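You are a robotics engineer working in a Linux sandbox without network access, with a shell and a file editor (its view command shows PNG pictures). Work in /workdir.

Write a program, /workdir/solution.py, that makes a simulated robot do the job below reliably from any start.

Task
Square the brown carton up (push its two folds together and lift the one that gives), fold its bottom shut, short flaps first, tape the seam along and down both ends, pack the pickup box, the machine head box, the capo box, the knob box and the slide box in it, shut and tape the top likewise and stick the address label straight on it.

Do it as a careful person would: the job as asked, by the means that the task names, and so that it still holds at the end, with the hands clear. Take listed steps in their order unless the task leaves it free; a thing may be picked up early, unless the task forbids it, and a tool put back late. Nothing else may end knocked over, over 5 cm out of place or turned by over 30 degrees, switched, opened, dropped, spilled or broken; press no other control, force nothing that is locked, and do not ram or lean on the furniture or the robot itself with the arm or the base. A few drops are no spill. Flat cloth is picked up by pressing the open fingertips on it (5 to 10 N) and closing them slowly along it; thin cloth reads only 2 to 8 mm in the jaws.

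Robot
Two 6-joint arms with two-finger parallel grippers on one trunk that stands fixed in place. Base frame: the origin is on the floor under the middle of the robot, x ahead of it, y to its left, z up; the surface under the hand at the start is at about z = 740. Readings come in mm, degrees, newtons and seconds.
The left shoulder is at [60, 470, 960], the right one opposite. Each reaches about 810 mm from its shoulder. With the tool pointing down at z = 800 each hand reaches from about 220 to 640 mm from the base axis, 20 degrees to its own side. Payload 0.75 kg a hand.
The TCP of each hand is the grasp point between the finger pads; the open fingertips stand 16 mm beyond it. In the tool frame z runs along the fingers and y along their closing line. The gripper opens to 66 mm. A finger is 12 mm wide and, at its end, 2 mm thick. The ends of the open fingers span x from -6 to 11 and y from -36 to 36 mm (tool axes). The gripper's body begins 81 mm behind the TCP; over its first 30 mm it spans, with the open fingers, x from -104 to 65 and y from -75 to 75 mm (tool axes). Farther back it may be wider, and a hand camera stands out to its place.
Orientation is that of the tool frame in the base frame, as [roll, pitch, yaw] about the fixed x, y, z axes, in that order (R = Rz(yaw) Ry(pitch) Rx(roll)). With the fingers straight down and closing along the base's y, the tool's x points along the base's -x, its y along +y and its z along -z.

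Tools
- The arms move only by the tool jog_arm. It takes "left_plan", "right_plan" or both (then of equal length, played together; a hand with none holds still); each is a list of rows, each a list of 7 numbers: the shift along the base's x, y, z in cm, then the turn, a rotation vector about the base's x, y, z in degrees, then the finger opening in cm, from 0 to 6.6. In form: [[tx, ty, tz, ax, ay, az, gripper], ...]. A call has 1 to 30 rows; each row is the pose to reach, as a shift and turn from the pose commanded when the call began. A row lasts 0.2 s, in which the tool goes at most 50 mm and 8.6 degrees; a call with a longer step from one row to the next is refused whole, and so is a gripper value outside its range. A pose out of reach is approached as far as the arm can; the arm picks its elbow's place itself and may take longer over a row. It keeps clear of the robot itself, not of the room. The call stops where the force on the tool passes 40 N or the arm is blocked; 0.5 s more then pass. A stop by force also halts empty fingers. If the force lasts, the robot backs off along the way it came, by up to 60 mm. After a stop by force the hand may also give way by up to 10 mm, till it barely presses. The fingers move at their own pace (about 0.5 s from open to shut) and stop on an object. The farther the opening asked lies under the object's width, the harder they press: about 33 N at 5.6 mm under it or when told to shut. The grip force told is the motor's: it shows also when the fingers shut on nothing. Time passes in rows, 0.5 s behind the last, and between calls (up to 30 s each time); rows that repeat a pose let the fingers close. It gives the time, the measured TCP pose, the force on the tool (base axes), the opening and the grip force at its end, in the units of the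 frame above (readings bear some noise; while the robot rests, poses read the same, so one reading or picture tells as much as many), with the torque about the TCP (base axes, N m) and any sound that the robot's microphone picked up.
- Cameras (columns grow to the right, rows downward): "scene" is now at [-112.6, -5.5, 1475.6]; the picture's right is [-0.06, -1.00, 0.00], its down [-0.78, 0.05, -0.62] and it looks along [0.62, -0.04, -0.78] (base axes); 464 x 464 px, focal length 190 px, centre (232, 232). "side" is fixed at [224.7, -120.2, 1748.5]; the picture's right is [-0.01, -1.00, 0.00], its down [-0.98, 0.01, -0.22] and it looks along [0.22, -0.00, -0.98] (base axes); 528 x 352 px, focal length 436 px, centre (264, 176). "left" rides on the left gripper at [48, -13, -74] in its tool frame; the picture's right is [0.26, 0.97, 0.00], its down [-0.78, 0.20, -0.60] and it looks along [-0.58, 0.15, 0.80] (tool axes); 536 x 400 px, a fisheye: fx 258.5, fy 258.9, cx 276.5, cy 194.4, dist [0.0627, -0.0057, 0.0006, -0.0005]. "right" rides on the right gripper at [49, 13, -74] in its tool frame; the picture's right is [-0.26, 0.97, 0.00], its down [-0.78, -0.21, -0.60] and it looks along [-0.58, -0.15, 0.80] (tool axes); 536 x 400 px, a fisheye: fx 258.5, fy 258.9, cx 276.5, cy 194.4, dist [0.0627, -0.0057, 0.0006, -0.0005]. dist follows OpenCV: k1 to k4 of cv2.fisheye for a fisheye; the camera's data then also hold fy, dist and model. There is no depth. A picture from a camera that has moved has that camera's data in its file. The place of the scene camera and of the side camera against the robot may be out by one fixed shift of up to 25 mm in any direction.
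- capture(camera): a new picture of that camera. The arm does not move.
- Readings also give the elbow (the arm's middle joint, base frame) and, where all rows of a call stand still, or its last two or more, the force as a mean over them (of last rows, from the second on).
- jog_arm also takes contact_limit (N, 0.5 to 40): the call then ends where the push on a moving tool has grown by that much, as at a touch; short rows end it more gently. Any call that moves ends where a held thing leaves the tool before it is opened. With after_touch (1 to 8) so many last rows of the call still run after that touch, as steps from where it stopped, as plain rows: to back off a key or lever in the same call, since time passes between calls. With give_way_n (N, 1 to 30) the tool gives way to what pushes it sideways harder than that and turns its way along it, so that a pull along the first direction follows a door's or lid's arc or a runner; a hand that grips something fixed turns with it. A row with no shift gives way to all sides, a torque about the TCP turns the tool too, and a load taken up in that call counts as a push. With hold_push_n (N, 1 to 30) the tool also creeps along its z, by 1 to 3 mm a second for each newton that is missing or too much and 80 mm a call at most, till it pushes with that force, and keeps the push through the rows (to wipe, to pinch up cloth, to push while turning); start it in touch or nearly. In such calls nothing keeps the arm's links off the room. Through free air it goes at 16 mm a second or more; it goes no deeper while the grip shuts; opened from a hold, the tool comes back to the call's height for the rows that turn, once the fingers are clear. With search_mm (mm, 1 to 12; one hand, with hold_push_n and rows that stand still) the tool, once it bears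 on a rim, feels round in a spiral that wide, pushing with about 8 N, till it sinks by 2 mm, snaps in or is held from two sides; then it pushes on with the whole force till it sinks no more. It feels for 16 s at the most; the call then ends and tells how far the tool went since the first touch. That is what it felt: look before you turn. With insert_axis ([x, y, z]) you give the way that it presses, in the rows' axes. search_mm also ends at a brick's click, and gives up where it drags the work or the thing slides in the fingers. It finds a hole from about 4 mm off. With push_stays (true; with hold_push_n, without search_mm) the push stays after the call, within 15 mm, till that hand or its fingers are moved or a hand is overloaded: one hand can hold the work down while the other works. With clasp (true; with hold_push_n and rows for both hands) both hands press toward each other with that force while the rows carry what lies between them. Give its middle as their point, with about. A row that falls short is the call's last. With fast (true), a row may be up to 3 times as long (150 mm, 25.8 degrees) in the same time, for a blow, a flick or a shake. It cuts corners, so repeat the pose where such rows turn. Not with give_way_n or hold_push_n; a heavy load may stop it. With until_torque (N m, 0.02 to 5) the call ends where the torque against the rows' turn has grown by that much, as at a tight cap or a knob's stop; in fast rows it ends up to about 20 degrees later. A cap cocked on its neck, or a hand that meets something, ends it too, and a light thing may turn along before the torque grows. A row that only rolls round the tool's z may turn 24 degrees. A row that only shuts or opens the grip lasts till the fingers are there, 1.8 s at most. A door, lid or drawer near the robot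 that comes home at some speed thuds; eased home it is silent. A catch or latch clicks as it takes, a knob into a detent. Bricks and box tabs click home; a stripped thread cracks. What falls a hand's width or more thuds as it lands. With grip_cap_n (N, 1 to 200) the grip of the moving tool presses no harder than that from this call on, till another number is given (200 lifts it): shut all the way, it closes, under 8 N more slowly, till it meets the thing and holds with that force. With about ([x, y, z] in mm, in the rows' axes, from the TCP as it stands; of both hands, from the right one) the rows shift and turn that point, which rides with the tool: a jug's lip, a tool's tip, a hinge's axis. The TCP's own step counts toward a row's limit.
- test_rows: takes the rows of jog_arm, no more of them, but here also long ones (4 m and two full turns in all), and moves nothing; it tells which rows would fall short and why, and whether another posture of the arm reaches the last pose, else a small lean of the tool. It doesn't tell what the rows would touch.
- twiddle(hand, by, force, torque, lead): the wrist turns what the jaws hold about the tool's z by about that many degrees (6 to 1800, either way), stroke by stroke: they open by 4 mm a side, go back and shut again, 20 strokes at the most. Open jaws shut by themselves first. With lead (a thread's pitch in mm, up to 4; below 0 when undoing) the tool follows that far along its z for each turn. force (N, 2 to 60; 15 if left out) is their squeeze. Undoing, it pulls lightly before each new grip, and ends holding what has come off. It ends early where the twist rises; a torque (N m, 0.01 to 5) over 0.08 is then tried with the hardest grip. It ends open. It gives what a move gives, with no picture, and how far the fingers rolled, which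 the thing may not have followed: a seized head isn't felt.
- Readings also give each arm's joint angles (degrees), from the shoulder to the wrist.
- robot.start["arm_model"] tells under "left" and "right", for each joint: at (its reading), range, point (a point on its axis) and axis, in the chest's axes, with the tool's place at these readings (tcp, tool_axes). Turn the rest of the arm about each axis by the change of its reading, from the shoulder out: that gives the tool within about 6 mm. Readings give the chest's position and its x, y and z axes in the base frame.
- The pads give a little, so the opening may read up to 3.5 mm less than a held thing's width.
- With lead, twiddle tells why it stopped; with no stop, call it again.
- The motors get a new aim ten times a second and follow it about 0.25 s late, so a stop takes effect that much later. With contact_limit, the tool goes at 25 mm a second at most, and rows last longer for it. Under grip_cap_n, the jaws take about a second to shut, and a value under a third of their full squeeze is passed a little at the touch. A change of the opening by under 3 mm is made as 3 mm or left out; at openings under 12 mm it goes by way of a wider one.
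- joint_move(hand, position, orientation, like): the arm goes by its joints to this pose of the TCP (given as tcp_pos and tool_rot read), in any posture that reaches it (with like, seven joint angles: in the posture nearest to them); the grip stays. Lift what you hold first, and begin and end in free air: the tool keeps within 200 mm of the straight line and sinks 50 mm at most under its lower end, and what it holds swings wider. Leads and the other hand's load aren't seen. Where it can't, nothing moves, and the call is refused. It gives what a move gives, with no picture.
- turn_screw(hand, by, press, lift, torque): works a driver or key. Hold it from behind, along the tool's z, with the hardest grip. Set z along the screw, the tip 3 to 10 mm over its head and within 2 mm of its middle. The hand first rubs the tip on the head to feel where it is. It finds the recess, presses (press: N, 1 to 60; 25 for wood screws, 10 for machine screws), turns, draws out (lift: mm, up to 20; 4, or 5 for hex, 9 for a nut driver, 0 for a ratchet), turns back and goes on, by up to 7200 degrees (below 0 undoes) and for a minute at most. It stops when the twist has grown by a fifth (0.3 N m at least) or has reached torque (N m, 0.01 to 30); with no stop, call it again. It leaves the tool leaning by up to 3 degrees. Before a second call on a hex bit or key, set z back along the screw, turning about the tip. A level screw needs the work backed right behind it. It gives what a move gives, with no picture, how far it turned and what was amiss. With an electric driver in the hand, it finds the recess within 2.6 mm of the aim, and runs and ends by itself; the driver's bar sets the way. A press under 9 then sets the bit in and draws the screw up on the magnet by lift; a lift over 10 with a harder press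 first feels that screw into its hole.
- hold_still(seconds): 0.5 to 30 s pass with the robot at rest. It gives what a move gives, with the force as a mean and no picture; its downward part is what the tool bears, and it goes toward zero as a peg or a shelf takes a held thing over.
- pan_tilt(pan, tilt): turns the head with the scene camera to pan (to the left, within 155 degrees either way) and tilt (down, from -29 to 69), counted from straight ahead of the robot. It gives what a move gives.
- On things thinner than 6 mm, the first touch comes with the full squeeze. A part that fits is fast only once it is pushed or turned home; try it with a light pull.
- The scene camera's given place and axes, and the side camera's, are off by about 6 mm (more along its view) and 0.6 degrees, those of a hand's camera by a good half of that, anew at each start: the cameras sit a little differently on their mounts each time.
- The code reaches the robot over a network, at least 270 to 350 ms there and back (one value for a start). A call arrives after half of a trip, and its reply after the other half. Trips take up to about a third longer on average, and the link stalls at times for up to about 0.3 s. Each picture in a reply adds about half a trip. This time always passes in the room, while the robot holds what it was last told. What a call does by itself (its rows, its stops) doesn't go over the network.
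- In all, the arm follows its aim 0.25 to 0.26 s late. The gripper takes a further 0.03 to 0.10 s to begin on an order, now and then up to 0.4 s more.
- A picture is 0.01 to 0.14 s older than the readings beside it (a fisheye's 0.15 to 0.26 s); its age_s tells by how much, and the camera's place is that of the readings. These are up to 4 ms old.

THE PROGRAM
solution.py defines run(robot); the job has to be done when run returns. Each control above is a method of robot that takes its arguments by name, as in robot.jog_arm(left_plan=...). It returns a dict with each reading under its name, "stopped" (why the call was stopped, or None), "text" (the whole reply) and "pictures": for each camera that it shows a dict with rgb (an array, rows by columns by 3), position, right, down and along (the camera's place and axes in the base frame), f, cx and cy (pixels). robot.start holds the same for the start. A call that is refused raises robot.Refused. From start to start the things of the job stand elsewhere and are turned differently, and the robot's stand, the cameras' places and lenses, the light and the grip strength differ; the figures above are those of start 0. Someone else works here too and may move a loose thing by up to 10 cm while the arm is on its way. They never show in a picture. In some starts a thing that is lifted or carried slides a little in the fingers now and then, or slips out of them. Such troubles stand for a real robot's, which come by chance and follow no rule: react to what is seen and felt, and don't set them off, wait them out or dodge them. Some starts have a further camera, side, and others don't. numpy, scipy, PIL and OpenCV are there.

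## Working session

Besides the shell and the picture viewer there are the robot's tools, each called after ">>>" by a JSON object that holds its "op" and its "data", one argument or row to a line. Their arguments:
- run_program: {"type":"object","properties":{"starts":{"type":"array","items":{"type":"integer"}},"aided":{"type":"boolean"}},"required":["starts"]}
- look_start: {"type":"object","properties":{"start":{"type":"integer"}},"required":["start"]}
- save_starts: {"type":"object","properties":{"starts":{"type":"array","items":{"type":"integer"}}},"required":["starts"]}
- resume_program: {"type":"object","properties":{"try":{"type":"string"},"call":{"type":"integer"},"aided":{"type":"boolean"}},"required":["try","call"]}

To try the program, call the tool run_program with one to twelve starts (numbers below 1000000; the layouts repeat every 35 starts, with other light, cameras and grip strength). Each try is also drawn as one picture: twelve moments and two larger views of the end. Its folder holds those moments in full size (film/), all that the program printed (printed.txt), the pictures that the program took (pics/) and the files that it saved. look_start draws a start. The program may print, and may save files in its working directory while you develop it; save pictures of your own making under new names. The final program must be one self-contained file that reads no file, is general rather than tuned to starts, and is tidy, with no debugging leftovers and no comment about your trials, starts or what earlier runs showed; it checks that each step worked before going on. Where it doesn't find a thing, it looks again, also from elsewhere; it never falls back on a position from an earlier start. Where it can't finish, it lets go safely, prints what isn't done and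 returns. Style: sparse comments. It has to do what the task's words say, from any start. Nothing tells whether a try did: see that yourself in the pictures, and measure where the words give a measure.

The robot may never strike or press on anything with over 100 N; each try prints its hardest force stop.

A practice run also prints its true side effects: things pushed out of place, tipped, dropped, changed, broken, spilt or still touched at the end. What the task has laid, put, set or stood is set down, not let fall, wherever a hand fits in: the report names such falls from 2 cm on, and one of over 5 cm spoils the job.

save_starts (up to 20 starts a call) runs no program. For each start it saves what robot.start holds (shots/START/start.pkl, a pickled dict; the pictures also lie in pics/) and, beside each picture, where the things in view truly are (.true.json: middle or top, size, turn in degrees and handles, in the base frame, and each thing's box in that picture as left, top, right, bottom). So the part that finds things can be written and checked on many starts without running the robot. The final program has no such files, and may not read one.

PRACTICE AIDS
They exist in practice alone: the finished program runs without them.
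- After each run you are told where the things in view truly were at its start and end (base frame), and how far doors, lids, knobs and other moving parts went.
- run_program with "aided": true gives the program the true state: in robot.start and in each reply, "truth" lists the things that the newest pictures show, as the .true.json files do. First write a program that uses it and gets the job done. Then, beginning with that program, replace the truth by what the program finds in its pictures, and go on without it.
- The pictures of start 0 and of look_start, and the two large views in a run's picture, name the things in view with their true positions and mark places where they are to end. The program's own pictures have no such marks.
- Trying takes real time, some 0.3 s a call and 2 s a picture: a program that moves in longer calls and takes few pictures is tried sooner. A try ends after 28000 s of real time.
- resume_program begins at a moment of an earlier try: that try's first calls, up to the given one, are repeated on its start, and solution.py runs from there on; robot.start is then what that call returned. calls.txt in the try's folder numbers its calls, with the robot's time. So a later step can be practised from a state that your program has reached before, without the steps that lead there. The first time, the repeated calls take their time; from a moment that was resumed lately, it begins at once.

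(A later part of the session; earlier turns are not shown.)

```bash
cd /workdir; sed -n 331,600p dev/job.py; cat dev/stub.py
```

```text
        rig = self.rig
        legs = {arm: rig.begin(arm, clasp_plans(arm, start, end, quarter), 0, ("carton",)) for arm in rig.arms}
        rig.move({arm: legs[arm][0][1] for arm in legs})
        rig.settle(*rig.arms)
        for k, size in ((1, 6), (2, 10), (3, 4)):
            rig.move({arm: legs[arm][k] for arm in legs}, step=size, swing=4)
            note(self, f'clasp{k}', *rig.arms)
        rig.move({arm: arm.now for arm in legs}, step=4)
        note(self, 'eased', *rig.arms)
        rig.move({arm: [pose + (arm.aim.p - legs[arm][3][0].p) for pose in legs[arm][4]] for arm in legs}, step=8)
        note(self, 'let go', *rig.arms)

    def find_carton(self):
        """Look at the carton, and set it back if it has got away from where the hands can work on it."""
        for _ in range(3):
            self.stand_back()
            carton = self.eyes.look_at_carton()
            goal = WORK + EZ * carton.frame.p[2] if carton.standing else LYING
            gap, twist = carton.frame.gap(goal)
            if gap < 30 and twist < 9 or not (carton.standing or carton.floored):
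                break
            middle = EZ * (-45 if carton.standing else WIDE)
            self.clasp(carton.frame + middle, goal + middle)
            self.eyes.expect(frame=goal)
        return carton

    def turn_on_side(self):
        def step(_):
            carton = self.find_carton()
            if not carton.standing:
                return True
            self.clasp(carton.frame - EZ * 64, LYING @ Pose((0, HIGH / 2 - 64, WIDE + 2)), 90)
            self.eyes.expect(frame=LYING, standing=False, flaps=(0, 0, 0, 0), floored=True)
        self.retry(step, 4, "the carton isn't turned over")

    # -- flaps

    def spread(self):
        rig = self.rig

        def step(_):
            carton = self.find_carton()
            if carton.flaps[2:].max() < -8:
                return True
            legs = {arm: rig.begin(arm, spread_plans(arm, carton.frame, max(angle, -4)), 0, ("carton",))
                    for arm, angle in zip(rig.arms, carton.flaps[:1:-1])}
            rig.settle(*rig.arms)
            for k in range(3):
                rig.move({arm: legs[arm][k] for arm in legs}, step=8)
                note(self, f'spread{k}', *rig.arms)
            self.eyes.expect(flaps=(0, 0, -18, -18))
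        self.retry(step, 4, "the flaps don't stay open")

    def fold_shut(self):
        def step(_):
            carton = self.find_carton()
            if carton.flaps[2:].min() > 40:
                return True
            if carton.flaps[2] < 30:
                self.fold_short_and_near()
            self.fold_far()
        self.retry(step, 4, "the flaps don't stay folded")

    def fold_short_and_near(self):
        rig, left, right, carton = self.rig, self.left, self.right, self.carton
        first = rig.begin(left, short_flap_plans(carton.frame), 66, ("carton",))
        second = rig.begin(right, wedge_plans(carton.frame), 66, ("carton",))
        rig.settle(left, right)
        if carton.flaps[0] > 25:
            rig.move({left: [first[1][1] + EZ * 50] + first[1][2:]}, step=8)
            rig.move({right: second[0][1:] + second[1]}, step=8)
        else:
            rig.move({left: first[0][1:] + first[1], right: second[0][1:] + second[1]}, step=8)
        note(self, 'short flaps', left, right)
        rig.move({right: second[2]}, step=5)
        note(self, 'wedge', left, right)
        rig.move({left: first[2]}, step=12)
        self.eyes.expect(flaps=(90, 90, *carton.flaps[2:]))
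        rig.begin(left, near_flap_plans(carton.frame, carton.flaps[2]), 66, ("carton",))
        carton = self.eyes.look_at_carton()
        if carton.flaps[:2].min() < 72:
            raise Mishap("a short flap has sprung up")

    def fold_far(self):
        rig, left, right = self.rig, self.left, self.right
        near, fold, leave = rig.begin(left, near_flap_plans(self.carton.frame, self.carton.flaps[2]), 66, ("carton",))
        rig.move({left: near[1:] + fold}, step=8)
        note(self, 'near flap', left, right)
        rig.move({right: right.aim + V(0, 0, max(0, self.carton.frame.p[2] + 112 - right.aim.p[2]))}, step=12)
        self.eyes.expect(flaps=(90, 90, 90, self.carton.flaps[3]))
        carton = self.eyes.look_at_carton()
        near, fold, back = rig.begin(right, far_flap_plans(carton.frame, carton.flaps[3]), 0, ("carton",))
        rig.move({right: near[1:] + fold}, step=6)
        note(self, 'far flap', left, right)
        rig.move({right: back}, step=12)
        rig.move({left: leave}, step=8)
        self.eyes.expect(flaps=(90, 90, 50, 50))

    # -- taping

    def fetch_gun(self):
        rig, arm = self.rig, self.right

        def step(_):
            gun = self.eyes.gun
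            near, grip, lift = rig.begin(arm, gun_plans(gun), 55, ("gun", "table"))
            rig.settle(arm)
            if self.eyes.look_at_gun().gap(gun)[0] > 20:
                return False
            near, grip, lift = rig.begin(arm, gun_plans(self.eyes.gun), 55, ("gun", "table"))
            rig.move({arm: near[1]})
            rig.settle(arm)
            rig.move({arm: grip}, step=10)
            if not 15 < rig.fingers(arm, 0) < 45 and not DRY:
                rig.fingers(arm, 55)
                raise Mishap("the tape gun isn't gripped")
            note(self, 'gun gripped', arm)
            del self.room["gun"], self.room["gun handle"]
            self.hold, arm.load = self.eyes.gun.inv() @ arm.now, 0.5
            rig.move({arm: lift}, step=10)
            arm.cargo = np.column_stack([self.hold.inv() @ GUN_BALLS[:, :3], GUN_BALLS[:, 3]])
            return True
        self.retry(step, 5, "the tape gun isn't picked up")

    def return_gun(self):
        rig, arm = self.rig, self.right
        tool = self.eyes.gun_home @ self.hold
        rig.begin(arm, [[[tool + EZ * 120, tool]]], None, ("table",))
        rig.move({arm: tool + EZ * 25})
        rig.settle(arm)
        rig.move({arm: tool - EZ * 3}, step=4)
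        arm.load, arm.cargo, self.hold = 0.0, np.zeros((0, 4)), None
        rig.fingers(arm, 55)
        rig.move({arm: tool + EZ * 100})
        self.eyes.put_gun(self.eyes.gun_home)

    def tape(self):
        self.fetch_gun()
        self.retry(self.run_tape, 3, "the tape doesn't stick")
        self.return_gun()

    def run_tape(self, _):
        rig, left, right, eyes = self.rig, self.left, self.right, self.eyes
        way = lambda: tape_plans(self.carton.frame, self.hold)
        rig.begin(right, way(), None, ("carton",))
        self.hold = eyes.gun_in_hand(right, self.hold)
        eyes.look_at_carton()
        near, press, leave = rig.begin(left, span_plans(self.carton.frame), 66, ("carton",))
        rig.settle(left)
        rig.move({left: near[1:] + press}, step=8)
        note(self, 'span', left)
        eyes.expect(flaps=(90, 90, 90, 90))
        if eyes.look_at_carton().flaps[2:].min() < 75:
            raise Mishap("the long flaps aren't pressed down")
        near, start, first, second, off = way()[0]
        rig.move({right: near[:2]}, step=15)
        rig.settle(right)
        rig.sounds.clear()
        for harder in (0, 10, 20):
            rig.move({right: near[2:] + [pose - self.carton.frame.R[:, 0] * harder for pose in start]}, step=4)
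            note(self, 'tape', right, roller=True)
            if "rip" in self.heard() or DRY:
                break
        for pose in [first[0] - self.carton.frame.R[:, 0] * harder] + first[1:]: rig.move({right: pose}, step=5, swing=2.5); note(self, 'tape', right, roller=True)
        rig.move({left: leave}, step=8)
        ahead = np.vstack([right.balls(q) for q in right.follow(dense([right.aim] + second + off))[::3]])
        rig.begin(left, steady_plans(self.carton.frame), 0, ("carton",), ahead)
        eyes.look_at_carton()
        _, press, leave = rig.begin(left, steady_plans(self.carton.frame), 0, ("carton",), ahead)
        rig.move({left: press}, step=6)
        note(self, 'steady', left)
        second, off = way()[0][3:]
        for pose in second: rig.move({right: pose}, step=5, swing=2.5); note(self, 'tape', right, roller=True)
        for pose in off: rig.move({right: pose}, step=8); note(self, 'off', right, roller=True)
        rig.move({left: leave}, step=10)
        self.stand_back(left)
        return DRY or "snap" in self.heard()

    # -- packing

    def pack(self):
        for name in BOXES:
            self.retry(lambda _: self.pack_box(name), 8, f"the {name} isn't packed")

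    def pack_box(self, name):
        eyes, arm = self.eyes, self.right
        eyes.look_at_boxes()
        size, side = eyes.sizes[name], int(name in STACKS[1])
        floor = sum(eyes.sizes[other][2] for other in STACKS[side] if other in self.packed)

        def goal(watcher=None, hold=None):
            if watcher:
                eyes.look_at_carton()
            return self.carton.frame @ place((2 * side - 1) * (40 + min(16, size[0] / 2 - 18)), 0,
                                             6 - HIGH + floor + size[2] / 2, end + 180 * (1 - side))

        for hold in self.pickable(name, arm, packing=True):
            end = 0 if hold.p[0] < 0 else 180
            if self.reachable(arm, goal() @ hold, name, ignore=("carton",), height=180):
                self.stand_back(self.left)
                if self.carry(name, arm, hold, goal, ("carton",)):
                    self.packed[name] = eyes.boxes.pop(name)
                    del self.room[name]
                    return True
                return False
        # The left hand brings it, or else a box that is in the way, to where the right hand can take it.
        centre = V(295, 5)
        others = sorted(set(eyes.boxes) - {name}, key=lambda other: np.linalg.norm(eyes.boxes[other].p[:2] - centre))
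        hand_over = lambda limit: self.relocate(
            name, centre, suits=lambda spot: spot.p[1] < 90 and any(self.pickable(name, arm, spot, limit, True)))
        if not (hand_over(12) or any(self.relocate(other, V(380, 300)) for other in others
                                     if np.linalg.norm(eyes.boxes[other].p[:2] - centre) < 140) or hand_over(24)):
            raise Trouble(f"the {name} is out of reach")

    # -- the label

    def label(self):
        rig, left, right, eyes = self.rig, self.left, self.right, self.eyes
        self.find_carton()
        spot = lambda: self.carton.frame @ Pose((0, -WIDE / 2, CARD / 2))
        cost = lambda hold: (rig.choose(left, [peel_plan(eyes.label, hold)], ("feeder",))[0]
                             + rig.choose(left, [lay_plan(spot(), hold)], ("carton",))[0] + hold.gap(label_holds()[0])[0])
        hold = min(label_holds(), key=cost)
        near, pinch, peel = rig.begin(left, [peel_plan(eyes.label, hold)], 30, ("feeder",))
        rig.move({left: near[1]}, step=10)
        rig.settle(left)
        rig.move({left: pinch}, step=8)
        rig.fingers(left, 0)
        rig.move({left: peel}, step=6)
        near, lay, leave = rig.begin(left, [lay_plan(spot(), hold)], None, ("carton",))
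        rig.move({left: near[1]})
        rig.settle(left)
        rig.move({left: lay}, step=6)
        note(self, 'laid', left)
        near, dabs, _ = rig.begin(right, dab_plans(spot(), (46, 30, 14, 0)), 0, ("carton",))
        rig.move({right: near[1]})
        rig.settle(right)
        rig.move({right: dabs}, step=7)
        rig.fingers(left, 14)
        rig.move({left: leave}, step=5)
        rig.move({right: right.aim + EZ * 25})
        self.stand_back(left)
        near, dabs, leave = rig.begin(right, dab_plans(spot(), (-7, -17, -28, -39, -50, 7, 22, 38, 52)), 0, ("carton",))
        rig.move({right: near[1:] + dabs + leave}, step=7)
        self.stand_back()
        note(self, 'label', left)
from contextlib import suppress
from itertools import islice, product
def note(job,tag,*arms,roller=False):
    rig=job.rig; F=job.carton.frame; x=''
    if roller: x=f"roller{F.inv()@(job.right.now@job.hold.inv()@ROLLER)} {job.heard().count('rip')}rip {'snap'*('snap' in job.heard())}"
    log(f"{tag} t{rig.reply['clock']:.0f}",*[f"{a.name[0]} e{F.R.T@(a.now.p-a.aim.p)} F{F.R.T@a.force} w{a.width:.0f}" for a in arms],x,'|',re.sub(r' (bw|rw)=[-0-9.]*','',cstate(rig.reply)))
class Eyes:
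    def __init__(s,rig): s.rig=rig; s.room=rig.room; s.boxes={}; s.sizes=dict(BOXES); s.T={}
    def see(s,*cams):
        if DRY: s.T=truth(s.rig.robot.start); return s.T
        s.T={}
        for c in cams: s.T.update(truth(s.rig.robot.capture(camera=c)))
        return s.T
    def eye(s,arm): return arm.aim@CAMT[arm.name].p
    def aim(s,arm,target,eyes):
        sight=Pose(CAMT[arm.name].p,axes(V(-0.3,0.08*arm.side,0.95),x=EX))
        s.rig.begin(arm,[[[Pose(e,axes(target-e,x=-EZ)@Rz(r))@sight.inv()]] for e in eyes for r in (0,30,-30,60,-60,90,-90,135,-135,180)],66)
    def survey(s):
        cal20(s.rig); T=s.see('scene','side'); s.room['back']=(Pose((850,-125,850)),(260,470,220))
        s.look_at_boxes(True); t=T['address label']; s.label=place(*t['centre'],t['yaw']+90); s.room['feeder']=(s.label@Pose((14,0,-37)),(142,120,76))
        t=T['brown carton inside']; s.carton=Carton(place(*t['top'][:2],TABLE,t['yaw'])@Pose((0,44,0)),skew=2); s.expect()
        s.gun_home=place(584,-495,769,7); s.put_gun(s.gun_home)
    def put_gun(s,g): s.gun=g; s.room['gun']=(g@Pose((25,7,0)),(108,108,58)); s.room['gun handle']=(g@Pose((0,-25,0)),(306,44,32))
    def look_at_gun(s):
        t=s.see('right').get('red tape gun')
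        if t and not DRY: s.put_gun(place(*t['centre'],t['yaw']))
        return s.gun
    def gun_in_hand(s,arm,hold):
        if DRY: return Pose(hold.p,hold.R@Ry(0))
        g=s.see('right')['red tape gun']; T=arm.now.inv(); a,b=T@V(*g['centre']),T@V(*g['handles'][0])
        d=a-b; d[1]=0; x=unit(d); Rm=np.stack([x,-EY,np.cross(x,-EY)],1); h=Pose(b+x*93.5-EY*18.4,Rm).inv(); log('hold',h.p,h.gap(hold)); return h
    def put_box(s,n,p): p=place(*p.p[:2],TABLE+s.sizes[n][2]/2,p.yaw); s.boxes[n]=p; s.room[n]=(p,s.sizes[n])
    def look_at_boxes(s,first=False):
        if DRY and not first: return
        T=s.see('side')
        for n in BOXES if first else s.boxes:
            if n in T: s.put_box(n,place(*T[n]['centre'],T[n]['yaw']))
    def look_at_box(s,n,arm):
        t=s.see(arm.name).get(n)
        if t and not DRY: old=s.boxes[n].yaw; s.put_box(n,place(*t['centre'],old+wrap(t['yaw']-old,180)))
        return s.boxes[n]
    def box_in_hand(s,n,arm,hold): return hold
    def bare(s,b): return b[:,0].min()>262 and b[:,0].max()<680 and not np.any((b[:,1]>380)&(b[:,0]>420)) and b[:,1].max()<560
    def expect(s,**k):
        for a,v in k.items(): setattr(s.carton,a,np.array(v,float) if a=='flaps' else v)
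        s.room['carton']=s.carton.block()
    def look_at_carton(s):
        c=s.carton
        if not DRY:
            T=s.see('scene','side'); t=T.get('brown carton inside'); g=lambda n,d: T.get('brown carton '+n,{}).get('now',d)
            skew=g('left wall',g('right wall',180-g('back wall',180-c.skew))); fl=('left','right','front','back')
            if t:
                yaw=t['yaw']; z=t['top'][2]; st=z>900 or z<760; G=place(*t['top'][:2],TABLE,yaw)
                if st: fr=G@Pose((82*cosd(skew),0,182 if z>900 else 102.7))
                else: fr=G@Pose((0,-44 if c.floored else 44,0))
            else:
                st=c.standing; t=T.get('brown carton back wall'); f=T.get('brown carton')
                if f and not st: yaw=f['yaw']; fr=place(*f['centre'][:2],TABLE,yaw)
                elif not st:
                    yaw=c.frame.yaw+wrap(heading(t['axis'])-90-c.frame.yaw,180); fr=place(*t['centre'][:2],TABLE,yaw)@Pose((-164*cosd(skew)*(t['centre'][2]>800),0,0))
                else: log('NO TRUTH',list(T)); fr=c.frame; yaw=fr.yaw
            if c.floored and st: fl=('left','right','back','front')
            c=s.carton=Carton(fr,st,skew,[g(f"{n} {'top' if c.floored else 'bottom'} flap",a) for n,a in zip(fl,c.flaps)],c.floored)
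            log('  look',fr.p,round(yaw),st,skew,c.flaps)
        s.expect(); return c
FIRST=0
def run(robot):
    robot=Counted(robot)
    job=restore(robot) if CKPT else Job(robot)
    steps=job.steps()
    for k in range(FIRST if FIRST else getattr(job,'next',0),min(len(steps),LAST+1)):
        log('=====',k,steps[k][0],'t',job.rig.reply['clock'],'call',robot.n); steps[k][1]()
        job.next=k+1; checkpoint(str(k+1),job,robot)
```

```bash
cd /workdir; cat dev/aid.py dev/dry.py dev/mk.sh dev/d.sh dev/l.sh dev/t6.py dev/off.py dev/v5.py dev/v6.py dev/mont.py; ls runs | tail -12; head -c 600 solution.py
```

```text
import pickle
np.set_printoptions(precision=1,suppress=True,linewidth=200)
def truth(r): return {t['name']:t for t in r.get('truth',[])}
def cstate(r):
    T=truth(r); s=''
    c=T.get('brown carton')
    if c: s+=f"C{[int(x) for x in c['centre']]} yaw{c['yaw']:.0f} tilt{c['tilt']} "
    for n,t in sorted(T.items()):
        if 'now' in t and 'carton' in n: s+=''.join(w[0] for w in n.split()[2:])+f"={t['now']:g} "
    return s
def log(*a):
    with open('log.txt','a') as f: print(*a,file=f)
def show(rig,tag,*arms):
    log(f"{tag} t{rig.reply['clock']:.0f}",*[f"{a.name[0]}{a.now.p} e{a.now.p-a.aim.p} F{a.force} w{a.width}" for a in arms],'|',cstate(rig.reply), *[l for l in rig.reply['text'].split('\n') if 'sound' in l or 'heard' in l])
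def snap(rig,*cams):
    for c in cams: r=rig.robot.capture(camera=c)
    return r
def goto(rig,goals,grip=None):
    for a,p in goals.items():
        q=a.ik(p,a.q)
        if q is None: raise Trouble(f'{a.name} no ik {p.p}')
        rig.travel(a,q,grip)
CAMT={'left':Pose(V(48,-13,-74),axes(V(-0.58,0.15,0.80),x=V(0.26,0.97,0))),'right':Pose(V(49,13,-74),axes(V(-0.58,-0.15,0.80),x=V(-0.26,0.97,0)))}
def look(h,target,along,dist,up):
    return Pose(target-unit(along)*dist,axes(along,y=np.asarray(up,float)))@CAMT[h].inv()
import io, base64
class Counted:
    def __init__(s,robot,n=0): s._r=robot; s.n=n; s.start=robot.start; s.Refused=robot.Refused
    def __getattr__(s,k):
        f=getattr(s._r,k)
        def g(**kw):
            s.n+=1
            return f(**kw)
        return g
def checkpoint(name,obj,robot):
    class P(pickle.Pickler):
        def persistent_id(s,o):
            if o is robot: return 'robot'
            if isinstance(o,type) and globals().get(o.__name__) is o and o.__module__==Pose.__module__: return o.__name__
            if isinstance(o,np.ndarray) and o.dtype==np.uint8 and o.size>50000: return 'none'
    with open(f'ck_{name}.pkl','wb') as f:
        pickle.dump(robot.n,f); P(f).dump(obj)
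    log('CHECKPOINT',name,robot.n)
def restore(robot):
    class U(pickle.Unpickler):
        def persistent_load(s,k): return robot if k=='robot' else None if k=='none' else globals()[k]
    f=io.BytesIO(base64.b64decode(CKPT)); robot.n=pickle.load(f)
    o=U(f).load(); rig=getattr(o,'rig',o)
    return o
def cal20(rig):
    L,R=rig.arms
    L.offset,L.shift=V(0.31,0.33,-0.47,-1.32,-0.31,-1.17),V(-3.56,-1.61,-0.31)
    R.offset,R.shift=V(0.95,-0.05,0.29,-3.31,1.71,2.29),V(6.71,3.86,0.81)
def view(arm,target,along,dist,zmin=800,avoid=()):
    """feasible pose whose camera sits at target-along*dist and looks roughly at target"""
    best=None
    for extra in (0,40,80,120,160,220):
      for roll in range(-180,180,20):
        for ax in (0,15,30,-15):
          for ay in (0,20,-20):
            P=look(arm.name,target,along,dist+extra,EZ if abs(unit(along)[2])<0.95 else EX)
            C=P@CAMT[arm.name]; C=C@Pose((0,0,0),Rz(roll)@Rx(-ax)@Ry(ay)); P=C@CAMT[arm.name].inv()
            pts=P@np.array([[0,36,16],[0,-36,16],[65,0,-62],[-104,0,-100],[-104,0,-150],[0,75,-81],[0,-75,-81],[0,0,-200.]])
            if pts[:,2].min()<zmin: continue
            q=arm.ik(P,arm.q)
            if q is None or np.any(q<Q_LOW+5) or np.any(q>Q_HIGH-5): continue
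            if any(clearance(arm.balls(q),b)<10 for b in avoid): continue
            cost=extra*0.5+abs(roll)*0.2+abs(ax)+abs(ay)+np.abs(q-arm.q).max()*0.1
            if best is None or cost<best[0]: best=(cost,P)
      if best: return best[1]
    raise Trouble('no view')
def start_for(arm,poses):
    ok=[q for q in arm.postures(poses[0]) if arm.follow(dense(poses),q) is not None]
    return min(ok,key=lambda q:np.abs(q-arm.q).max(),default=None)
DRY=False
def why(rig,arm,poses,ignore=()):
    poses=dense(poses)
    if not arm.postures(poses[0]): print('no posture; wrist dist',np.linalg.norm(poses[0].p-poses[0].R[:,2]*HAND-arm.shoulder))
    for first in arm.postures(poses[0]):
        path=arm.follow(poses,first)
        if path is None: print('cannot follow from',first); continue
        Q=np.array(path); gaps={}
        for n in rig.room:
            if n in ignore: continue
            g=gauge([rig.room[n]]); gaps[n]=round(min(g(arm.balls(q)).min() for q in path))
        o=rig.other(arm); gaps['arm']=round(min(clearance(arm.balls(q),o.balls(o.q)) for q in path))
        print(Q[0],Q[-1],'slack',round(min((Q-Q_LOW).min(),(Q_HIGH-Q).min())),'jerk',round(np.abs(np.diff(Q,axis=0)).max(initial=0)),{k:g for k,g in gaps.items() if g<25})
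# dry run of solution.py against a kinematic mock: dry.py [start] 
import sys,os,pickle,json,runpy,numpy as np
from scipy.spatial.transform import Rotation
n=int(sys.argv[1]) if len(sys.argv)>1 else 20
os.makedirs('/tmp/dry',exist_ok=True); os.chdir('/tmp/dry')
if os.path.exists('log.txt'): os.remove('log.txt')
M=runpy.run_path('/workdir/solution.py'); G=M['run'].__globals__
G['DRY']=True
start=pickle.load(open(f'/workdir/shots/{n}/start.pkl','rb'))
T={}
for c in start['pictures']:
    for t in json.load(open(f'/workdir/shots/{n}/pics/000_{c}.true.json'))['things']: T[t['name']]=t
start['truth']=list(T.values())
class Refused(Exception): pass
class Mock:
    Refused=Refused
    def __init__(s):
        s.start=start; s.last=dict(start); s.arms={h:G['Arm'](h,start) for h in ('left','right')}
        if G.get('CKPT'):
            o=G['restore'](G['Counted'](s)); rig=getattr(o,'rig',o); s.arms={a.name:a for a in rig.arms}; s.last=dict(rig.reply); s.start=s.last
        for a in s.arms.values(): a.cargo=np.zeros((0,4)); a.offset=np.zeros(6); a.shift=np.zeros(3)
    def out(s):
        r=dict(s.last); r['stopped']=None; r['text']=''; r['pictures']={}; return r
    def set(s,a,pose,near):
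        q=a.ik(pose,near)
        if q is None: q=near
        a.way=np.clip(a.way+(q-a.__dict__.get('qc',q))/0.15,-1,1); a.qc=q
        a.sent=pose; a.q=q; q=q-a.lead(q,a.way); p=a.fk(q)
        s.last[a.name+'_joint angles']=np.insert(q,2,0).tolist(); s.last[a.name+'_tcp_pos']=p.p.tolist(); s.last[a.name+'_tool_rot']=Rotation.from_matrix(p.R).as_euler('xyz',degrees=True).tolist()
    def jog_arm(s,left_plan=None,right_plan=None,**kw):
        for h,plan in (('left',left_plan),('right',right_plan)):
            if plan is None: continue
            a=s.arms[h]; base=a.sent; prev=base; s.last['clock']+=0.2*len(plan)
            for r in plan:
                pose=G['Pose'](base.p+np.array(r[:3])*10,G['turn'](r[3:6])@base.R); d,an=prev.gap(pose)
                if (d>50 or an>8.6) and not kw.get('fast'): raise Refused(f'{h} step {d:.0f} {an:.1f}')
                prev=pose; s.set(a,pose,a.q)
            c=G['clearance'](*[b.balls(b.q) for b in s.arms.values()])
            if c<15: print('arms close',round(c),h,a.fk(a.q).p)
            s.last[h+'_gripper_width']=plan[-1][6]*10 or G.get('HELD',0)
        s.last['clock']+=0.9
        return s.out()
    def joint_move(s,hand,position,orientation,like=None):
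        a=s.arms[hand]; s.set(a,G['Pose'](position,Rotation.from_euler('xyz',orientation,degrees=True).as_matrix()),np.array(like)[[0,1,3,4,5,6]] if like else a.q); return s.out()
    def hold_still(s,seconds): return s.out()
    def pan_tilt(s,**k): return s.out()
    def capture(s,camera): return {'pictures':{camera:start['pictures'][camera]},'truth':s.last['truth'],'text':'','stopped':None}
m=Mock(); M['run'](m); print('dry ok, clock',round(m.last['clock']))
#!/bin/bash
# mk.sh [-c ckpt.pkl] [-l last] files...
cd /workdir/dev; CK=None; LAST=99
if [ "$1" = "-c" ]; then CK="'$(base64 -w0 /workdir/$2)'"; python3 -c "import pickle;print('resume at call',pickle.load(open('/workdir/$2','rb')))"; shift; shift; fi
if [ "$1" = "-l" ]; then LAST=$2; shift; shift; fi
(cat core.py aid.py; echo "CKPT=$CK; LAST=$LAST"; cat things.py plans.py job.py "$@") > ../solution.py; python3 -m py_compile ../solution.py
#!/bin/bash
cd /workdir/dev; python3 dry.py ${1:-20} 2>&1 | grep -v '^    ' | tail -${2:-8} | cut -c1-200
#!/bin/bash
/workdir/dev/p.sh cat 400 | grep -v "^begin\|^CHECK${1:+\\|$1}" | sed -E 's/ (tilt0|tilt90)//; s/ +/ /g; s/\[ /[/g; s/\.[0-9]*([] ])/\1/g; s/ [a-z]{3}=-?0( |$)/ /g; s/ [a-z]{3}=-?0( |$)/ /g' | cut -c1-190
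def run(robot):
    robot=Counted(robot); job=Job(robot); rig=job.rig; eyes=job.eyes; shots=[]
    rig.room['unknown']=(Pose((500,0,760)),(600,2000,200)); rig.room['unknown back']=(Pose((850,0,870)),(440,2000,280))
    def shoot(name):
        r=robot.capture(camera=name); shots.append((name,r['pictures'][name],[a.q_now for a in rig.arms],[a.width for a in rig.arms],r.get('truth')))
    T=truth(robot.start); t=T['brown carton inside']; middle=place(*t['top'][:2],TABLE,t['yaw'])@V(82,44,0)
    job.stand_back()
    if not DRY:
        for n in ('scene','side','left','right'): shoot(n)
    for arm in rig.arms:
        dice=np.random.default_rng(1); k=0
        low,high,other=((V(200,-40,990),V(500,380,1130),V(470,170,TABLE)) if arm.side>0 else (V(200,-620,990),V(520,-60,1130),V(520,-560,TABLE)))
        for _ in range(200):
            share=(0.1,0.5,0.9)[k%3]; target=middle+(other-middle)*share
            if arm.side<0 and k%3==1: target=(middle+V(450,100,TABLE))/2
            eye=dice.uniform(low,high)
            if np.linalg.norm(eye-target)>480: continue
            sight=Pose(CAMT[arm.name].p,axes(V(-0.3,0.08*arm.side,0.95),x=EX))
            plan=[[Pose(eye,axes(target-eye,x=-EZ)@Rz(k*100+dice.uniform(-30,30)))@sight.inv()]]
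            o=rig.other(arm); cost,plan,q=rig.choose(arm,[plan],(),o.balls(o.q))
            if cost>8: continue
            rig.travel(arm,q,66); log(arm.name,k,eye,q,rig.reply['clock'])
            if not DRY: shoot(arm.name)
            k+=1
            if k==9: break
        job.stand_back(arm)
    if not DRY:
        for n in ('scene','side'): shoot(n)
    pickle.dump(({k:v for k,v in robot.start.items()},shots),open('survey.pkl','wb'))
# offline helpers
import glob,pickle,json
from PIL import Image
import os
D=os.path.dirname(os.path.abspath(__file__)) if '__file__' in globals() else '/workdir/dev'
for f in ('core','aid','things','sight'): exec(open(f'/workdir/dev/{f}.py').read())
PAL=np.array([(90,140,90),(170,120,60),(255,140,0),(255,0,0),(255,255,0),(0,80,255),(0,255,0),(255,255,255),(0,0,0),(90,0,110)],np.uint8)
def survey(n): return pickle.load(open(sorted(glob.glob(f'/workdir/runs/*_start{n}/survey.pkl'))[-1],'rb'))
def save(ims,cols,scale=1,out='/workdir/v/a.png'):
    h=max(i.shape[0] for i in ims); w=max(i.shape[1] for i in ims); W=np.zeros((h*((len(ims)+cols-1)//cols),w*cols,3),np.uint8)
    for j,i in enumerate(ims): W[j//cols*h:j//cols*h+i.shape[0],j%cols*w:j%cols*w+i.shape[1]]=i
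    Image.fromarray(cv2.resize(W,None,fx=scale,fy=scale,interpolation=cv2.INTER_AREA if scale<1 else cv2.INTER_LINEAR)).save(out)
exec(open('/workdir/dev/off.py').read()); exec(open('/workdir/dev/eyes.py').read())
from copy import copy
def load(n):
    start,shots=survey(n); R=type('R',(),{})(); R.start=start; rig=Rig(R); E=Eyes(rig); views=[]; T={}
    for name,pic,qs,ws,tr in shots[:-2]:
        for a,q,w in zip(rig.arms,qs,ws): a.q_now,a.width,a.raw=q,w,a.fk(q)
        R.capture=lambda camera:{'pictures':{name:pic}}; views+=E.see(name); views[-1].rgb=pic['rgb']; T.update({t['name']:t for t in tr})
    return E,views,T
def overlay(v,shapes,scale=2,crop=None):
    im=cv2.resize(v.rgb,None,fx=scale,fy=scale,interpolation=cv2.INTER_CUBIC)
    for f in shapes: m=v.shadow(f,scale); im[cv2.morphologyEx(m,cv2.MORPH_GRADIENT,np.ones((2,2),np.uint8))>0]=(0,255,255)
    if crop:
        c=(v.project(shapes[0].mean((0,1)))*scale).astype(int); im=np.pad(im,((crop,crop),(crop,crop),(0,0))); c=np.clip(c,0,np.array(im.shape[1::-1])-2*crop); im=im[c[1]:c[1]+2*crop,c[0]:c[0]+2*crop]
    return im
exec(open('/workdir/dev/v5.py').read())
ims=[]
for n in (8,17,29,24,1):
    E,views,T=load(n); t=T['brown carton inside']; F=place(*t['top'][:2],TABLE,t['yaw'])@Pose((0,44,0)); flat=Carton(Pose(),skew=2).skin()
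    x,(F1,),q=E.calibrate(views,[(F,flat,CARTON_VOTES)],(50,35,20,10,5),np.zeros(42))
    things=[(F1,flat,CARTON_VOTES)]+[(F1@F.inv()@place(*T[k]['centre'],T[k]['yaw']),cuboid(BOXES[k]),BOX_VOTES[k]) for k in BOXES]
    x,P,q=E.calibrate(views,things,(10,5,3,3),x); G=P[0]@F.inv()@place(*T['red tape gun']['centre'],T['red tape gun']['yaw'])
    gun=lambda y: np.vstack([drum(V(25,7,0)+y[:3],54+y[3],50+y[4]),place(*(V(-93.5,-18.4,0)+y[5:8]),y[8])@cuboid(V(119,24,32)+y[9:12])])
    y,g,b=fit(lambda y:[(G@gun(y),GUN_VOTES)],np.ones(12)*8,views,(12,8,5,3,3)); print(n,round(q,2),round(g),round(b),y+V(25,7,0,54,50,-93.5,-18.4,0,0,119,24,32))
    if n in(8,17):
        near=sorted(views,key=lambda v:np.linalg.norm(v.project(G.p)-V(270,90))/200-v.zoom(G.p))[:3]; ims+=[overlay(v,[G@gun(y)],2,240) for v in near]
save(ims,3)
import sys
from PIL import Image, ImageDraw
# mont.py out scale cols files...
out,sc,cols=sys.argv[1],float(sys.argv[2]),int(sys.argv[3]); ims=[]
for f in sys.argv[4:]:
    crop=None; rot=0
    if '@' in f:
        f,c=f.split('@'); c=[int(x) for x in c.split(',')]
        if len(c) in (1,5): rot=c[-1]
        if len(c)>=4: crop=c[:4]
    im=Image.open(f).convert('RGB')
    if crop: im=im.crop(crop)
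    if rot: im=im.rotate(rot,expand=True)
    im=im.resize((int(im.width*sc),int(im.height*sc)),Image.LANCZOS); ImageDraw.Draw(im).text((2,2),f.split('/')[-1],fill='red'); ims.append(im)
w=max(i.width for i in ims); h=max(i.height for i in ims)
W=Image.new('RGB',(w*min(cols,len(ims)),h*((len(ims)+cols-1)//cols)))
for j,im in enumerate(ims): W.paste(im,((j%cols)*w,(j//cols)*h))
W.save(out)
066_start20
067_start20
068_start20
069_start20
070_start20
071_start1
071_start13
071_start17
071_start24
071_start26
071_start29
071_start8
import re
import time

import cv2
import numpy as np
from scipy import ndimage
from scipy.optimize import least_squares, minimize
from scipy.spatial.transform import Rotation


class Trouble(Exception):
    """A step failed in a way that the program can't mend."""


class Mishap(Trouble):
    """A move ended early; the step may be tried again."""


# ---------------------------------------------------------------- geometry

def V(*a):
    return np.array(a, float)


EX, EY, EZ = np.eye(3)
TABLE = 740.0


def unit(v):
    v = np.asarray(v, float)
    return v / np.linalg.norm(v)


def sind(a):
```

```bash
cd /workdir; ls runs/071_start8 runs/071_start8/pics | head -50; python3 dev/mont.py v/a.png 1.3 2 runs/071_start8/pics/$(ls runs/071_start8/pics | grep scene.png | sed -n 2p) runs/071_start8/pics/$(ls runs/071_start8/pics | grep side.png | sed -n 2p) shots/13/pics/000_scene.png shots/13/pics/000_side.png; cat dev/p.sh; cat dev/v4.py
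```

```text
runs/071_start8:
calls.txt
film
film.png
log.txt
pics
printed.txt
solution.py
survey.pkl

runs/071_start8/pics:
000_left.json
000_left.png
000_right.json
000_right.png
000_scene.json
000_scene.png
000_side.json
000_side.png
002_scene.json
002_scene.png
003_side.json
003_side.png
004_left.json
004_left.png
005_right.json
005_right.png
008_left.json
008_left.png
010_left.json
010_left.png
014_left.json
014_left.png
017_left.json
017_left.png
019_left.json
019_left.png
022_left.json
022_left.png
026_left.json
026_left.png
029_left.json
029_left.png
031_left.json
031_left.png
037_right.json
037_right.png
040_right.json
040_right.png
044_right.json
#!/bin/bash
# print the newest run's log.txt
d=$(ls -d /workdir/runs/* | tail -1); echo $d; cut -c1-${2:-230} $d/log.txt | ${1:-cat}
exec(open('/workdir/dev/off.py').read())
views=[]
for n in range(35):
    start=pickle.load(open(f'/workdir/shots/{n}/start.pkl','rb'))
    for h in('left','right'):
        p=start['pictures'][h]; v=View(h,p,table_tint(p['rgb'])); a=Arm(h,start); v.given=v.pose=a.raw.inv()@v.given; views.append(v)
Q=np.array([(-3,33,16),(7,33,16),(14,50,-16),(-5,33,-16)],float)
FV=votes([DARK,HIDDEN],(BARE,BROWN,ORANGE,RED,YELLOW,BLUE,GREEN,PALE))
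two=lambda Q: np.array([Q,Q*V(1,-1,1)])
X=np.zeros((70,6))
for it in range(6):
    G=[]
    for i,v in enumerate(views):
        def m(x): v.pose=v.given@Pose(x[:3],turn(x[3:])); return [(two(Q),FV)]
        X[i],g,b=fit(m,V(3.5,3.5,3.5,.25,.25,.25),[v],(25,14,7,4,3) if it==0 else (5,3),X[i]); G.append((g,b))
    ok=np.array(G)[:,0]>np.median(np.array(G)[:,0])*0.7
    D=np.array([v.pose.p-v.given.p for v in views]); mean=D[ok].mean(0); 
    x,g,b=fit(lambda x:[(two(Q+x.reshape(4,3)),FV)],np.array([(3,1,.01),(3,1,.01),(5,8,.01),(5,1,.01)]).ravel(),[v for v,o in zip(views,ok) if o],(8,5,3)); Q=Q+x.reshape(4,3)
    print(it,ok.sum(),np.median(G,0),'mean',mean,D[ok][::2].mean(0),'sd',D[ok].std(0),X[ok].std(0),Q.ravel())
    if it<5: Q[:,0]-=mean[0]
print(X[[16,17,34,35,2,3,26,27,48,49,52,53,58,59]])
```

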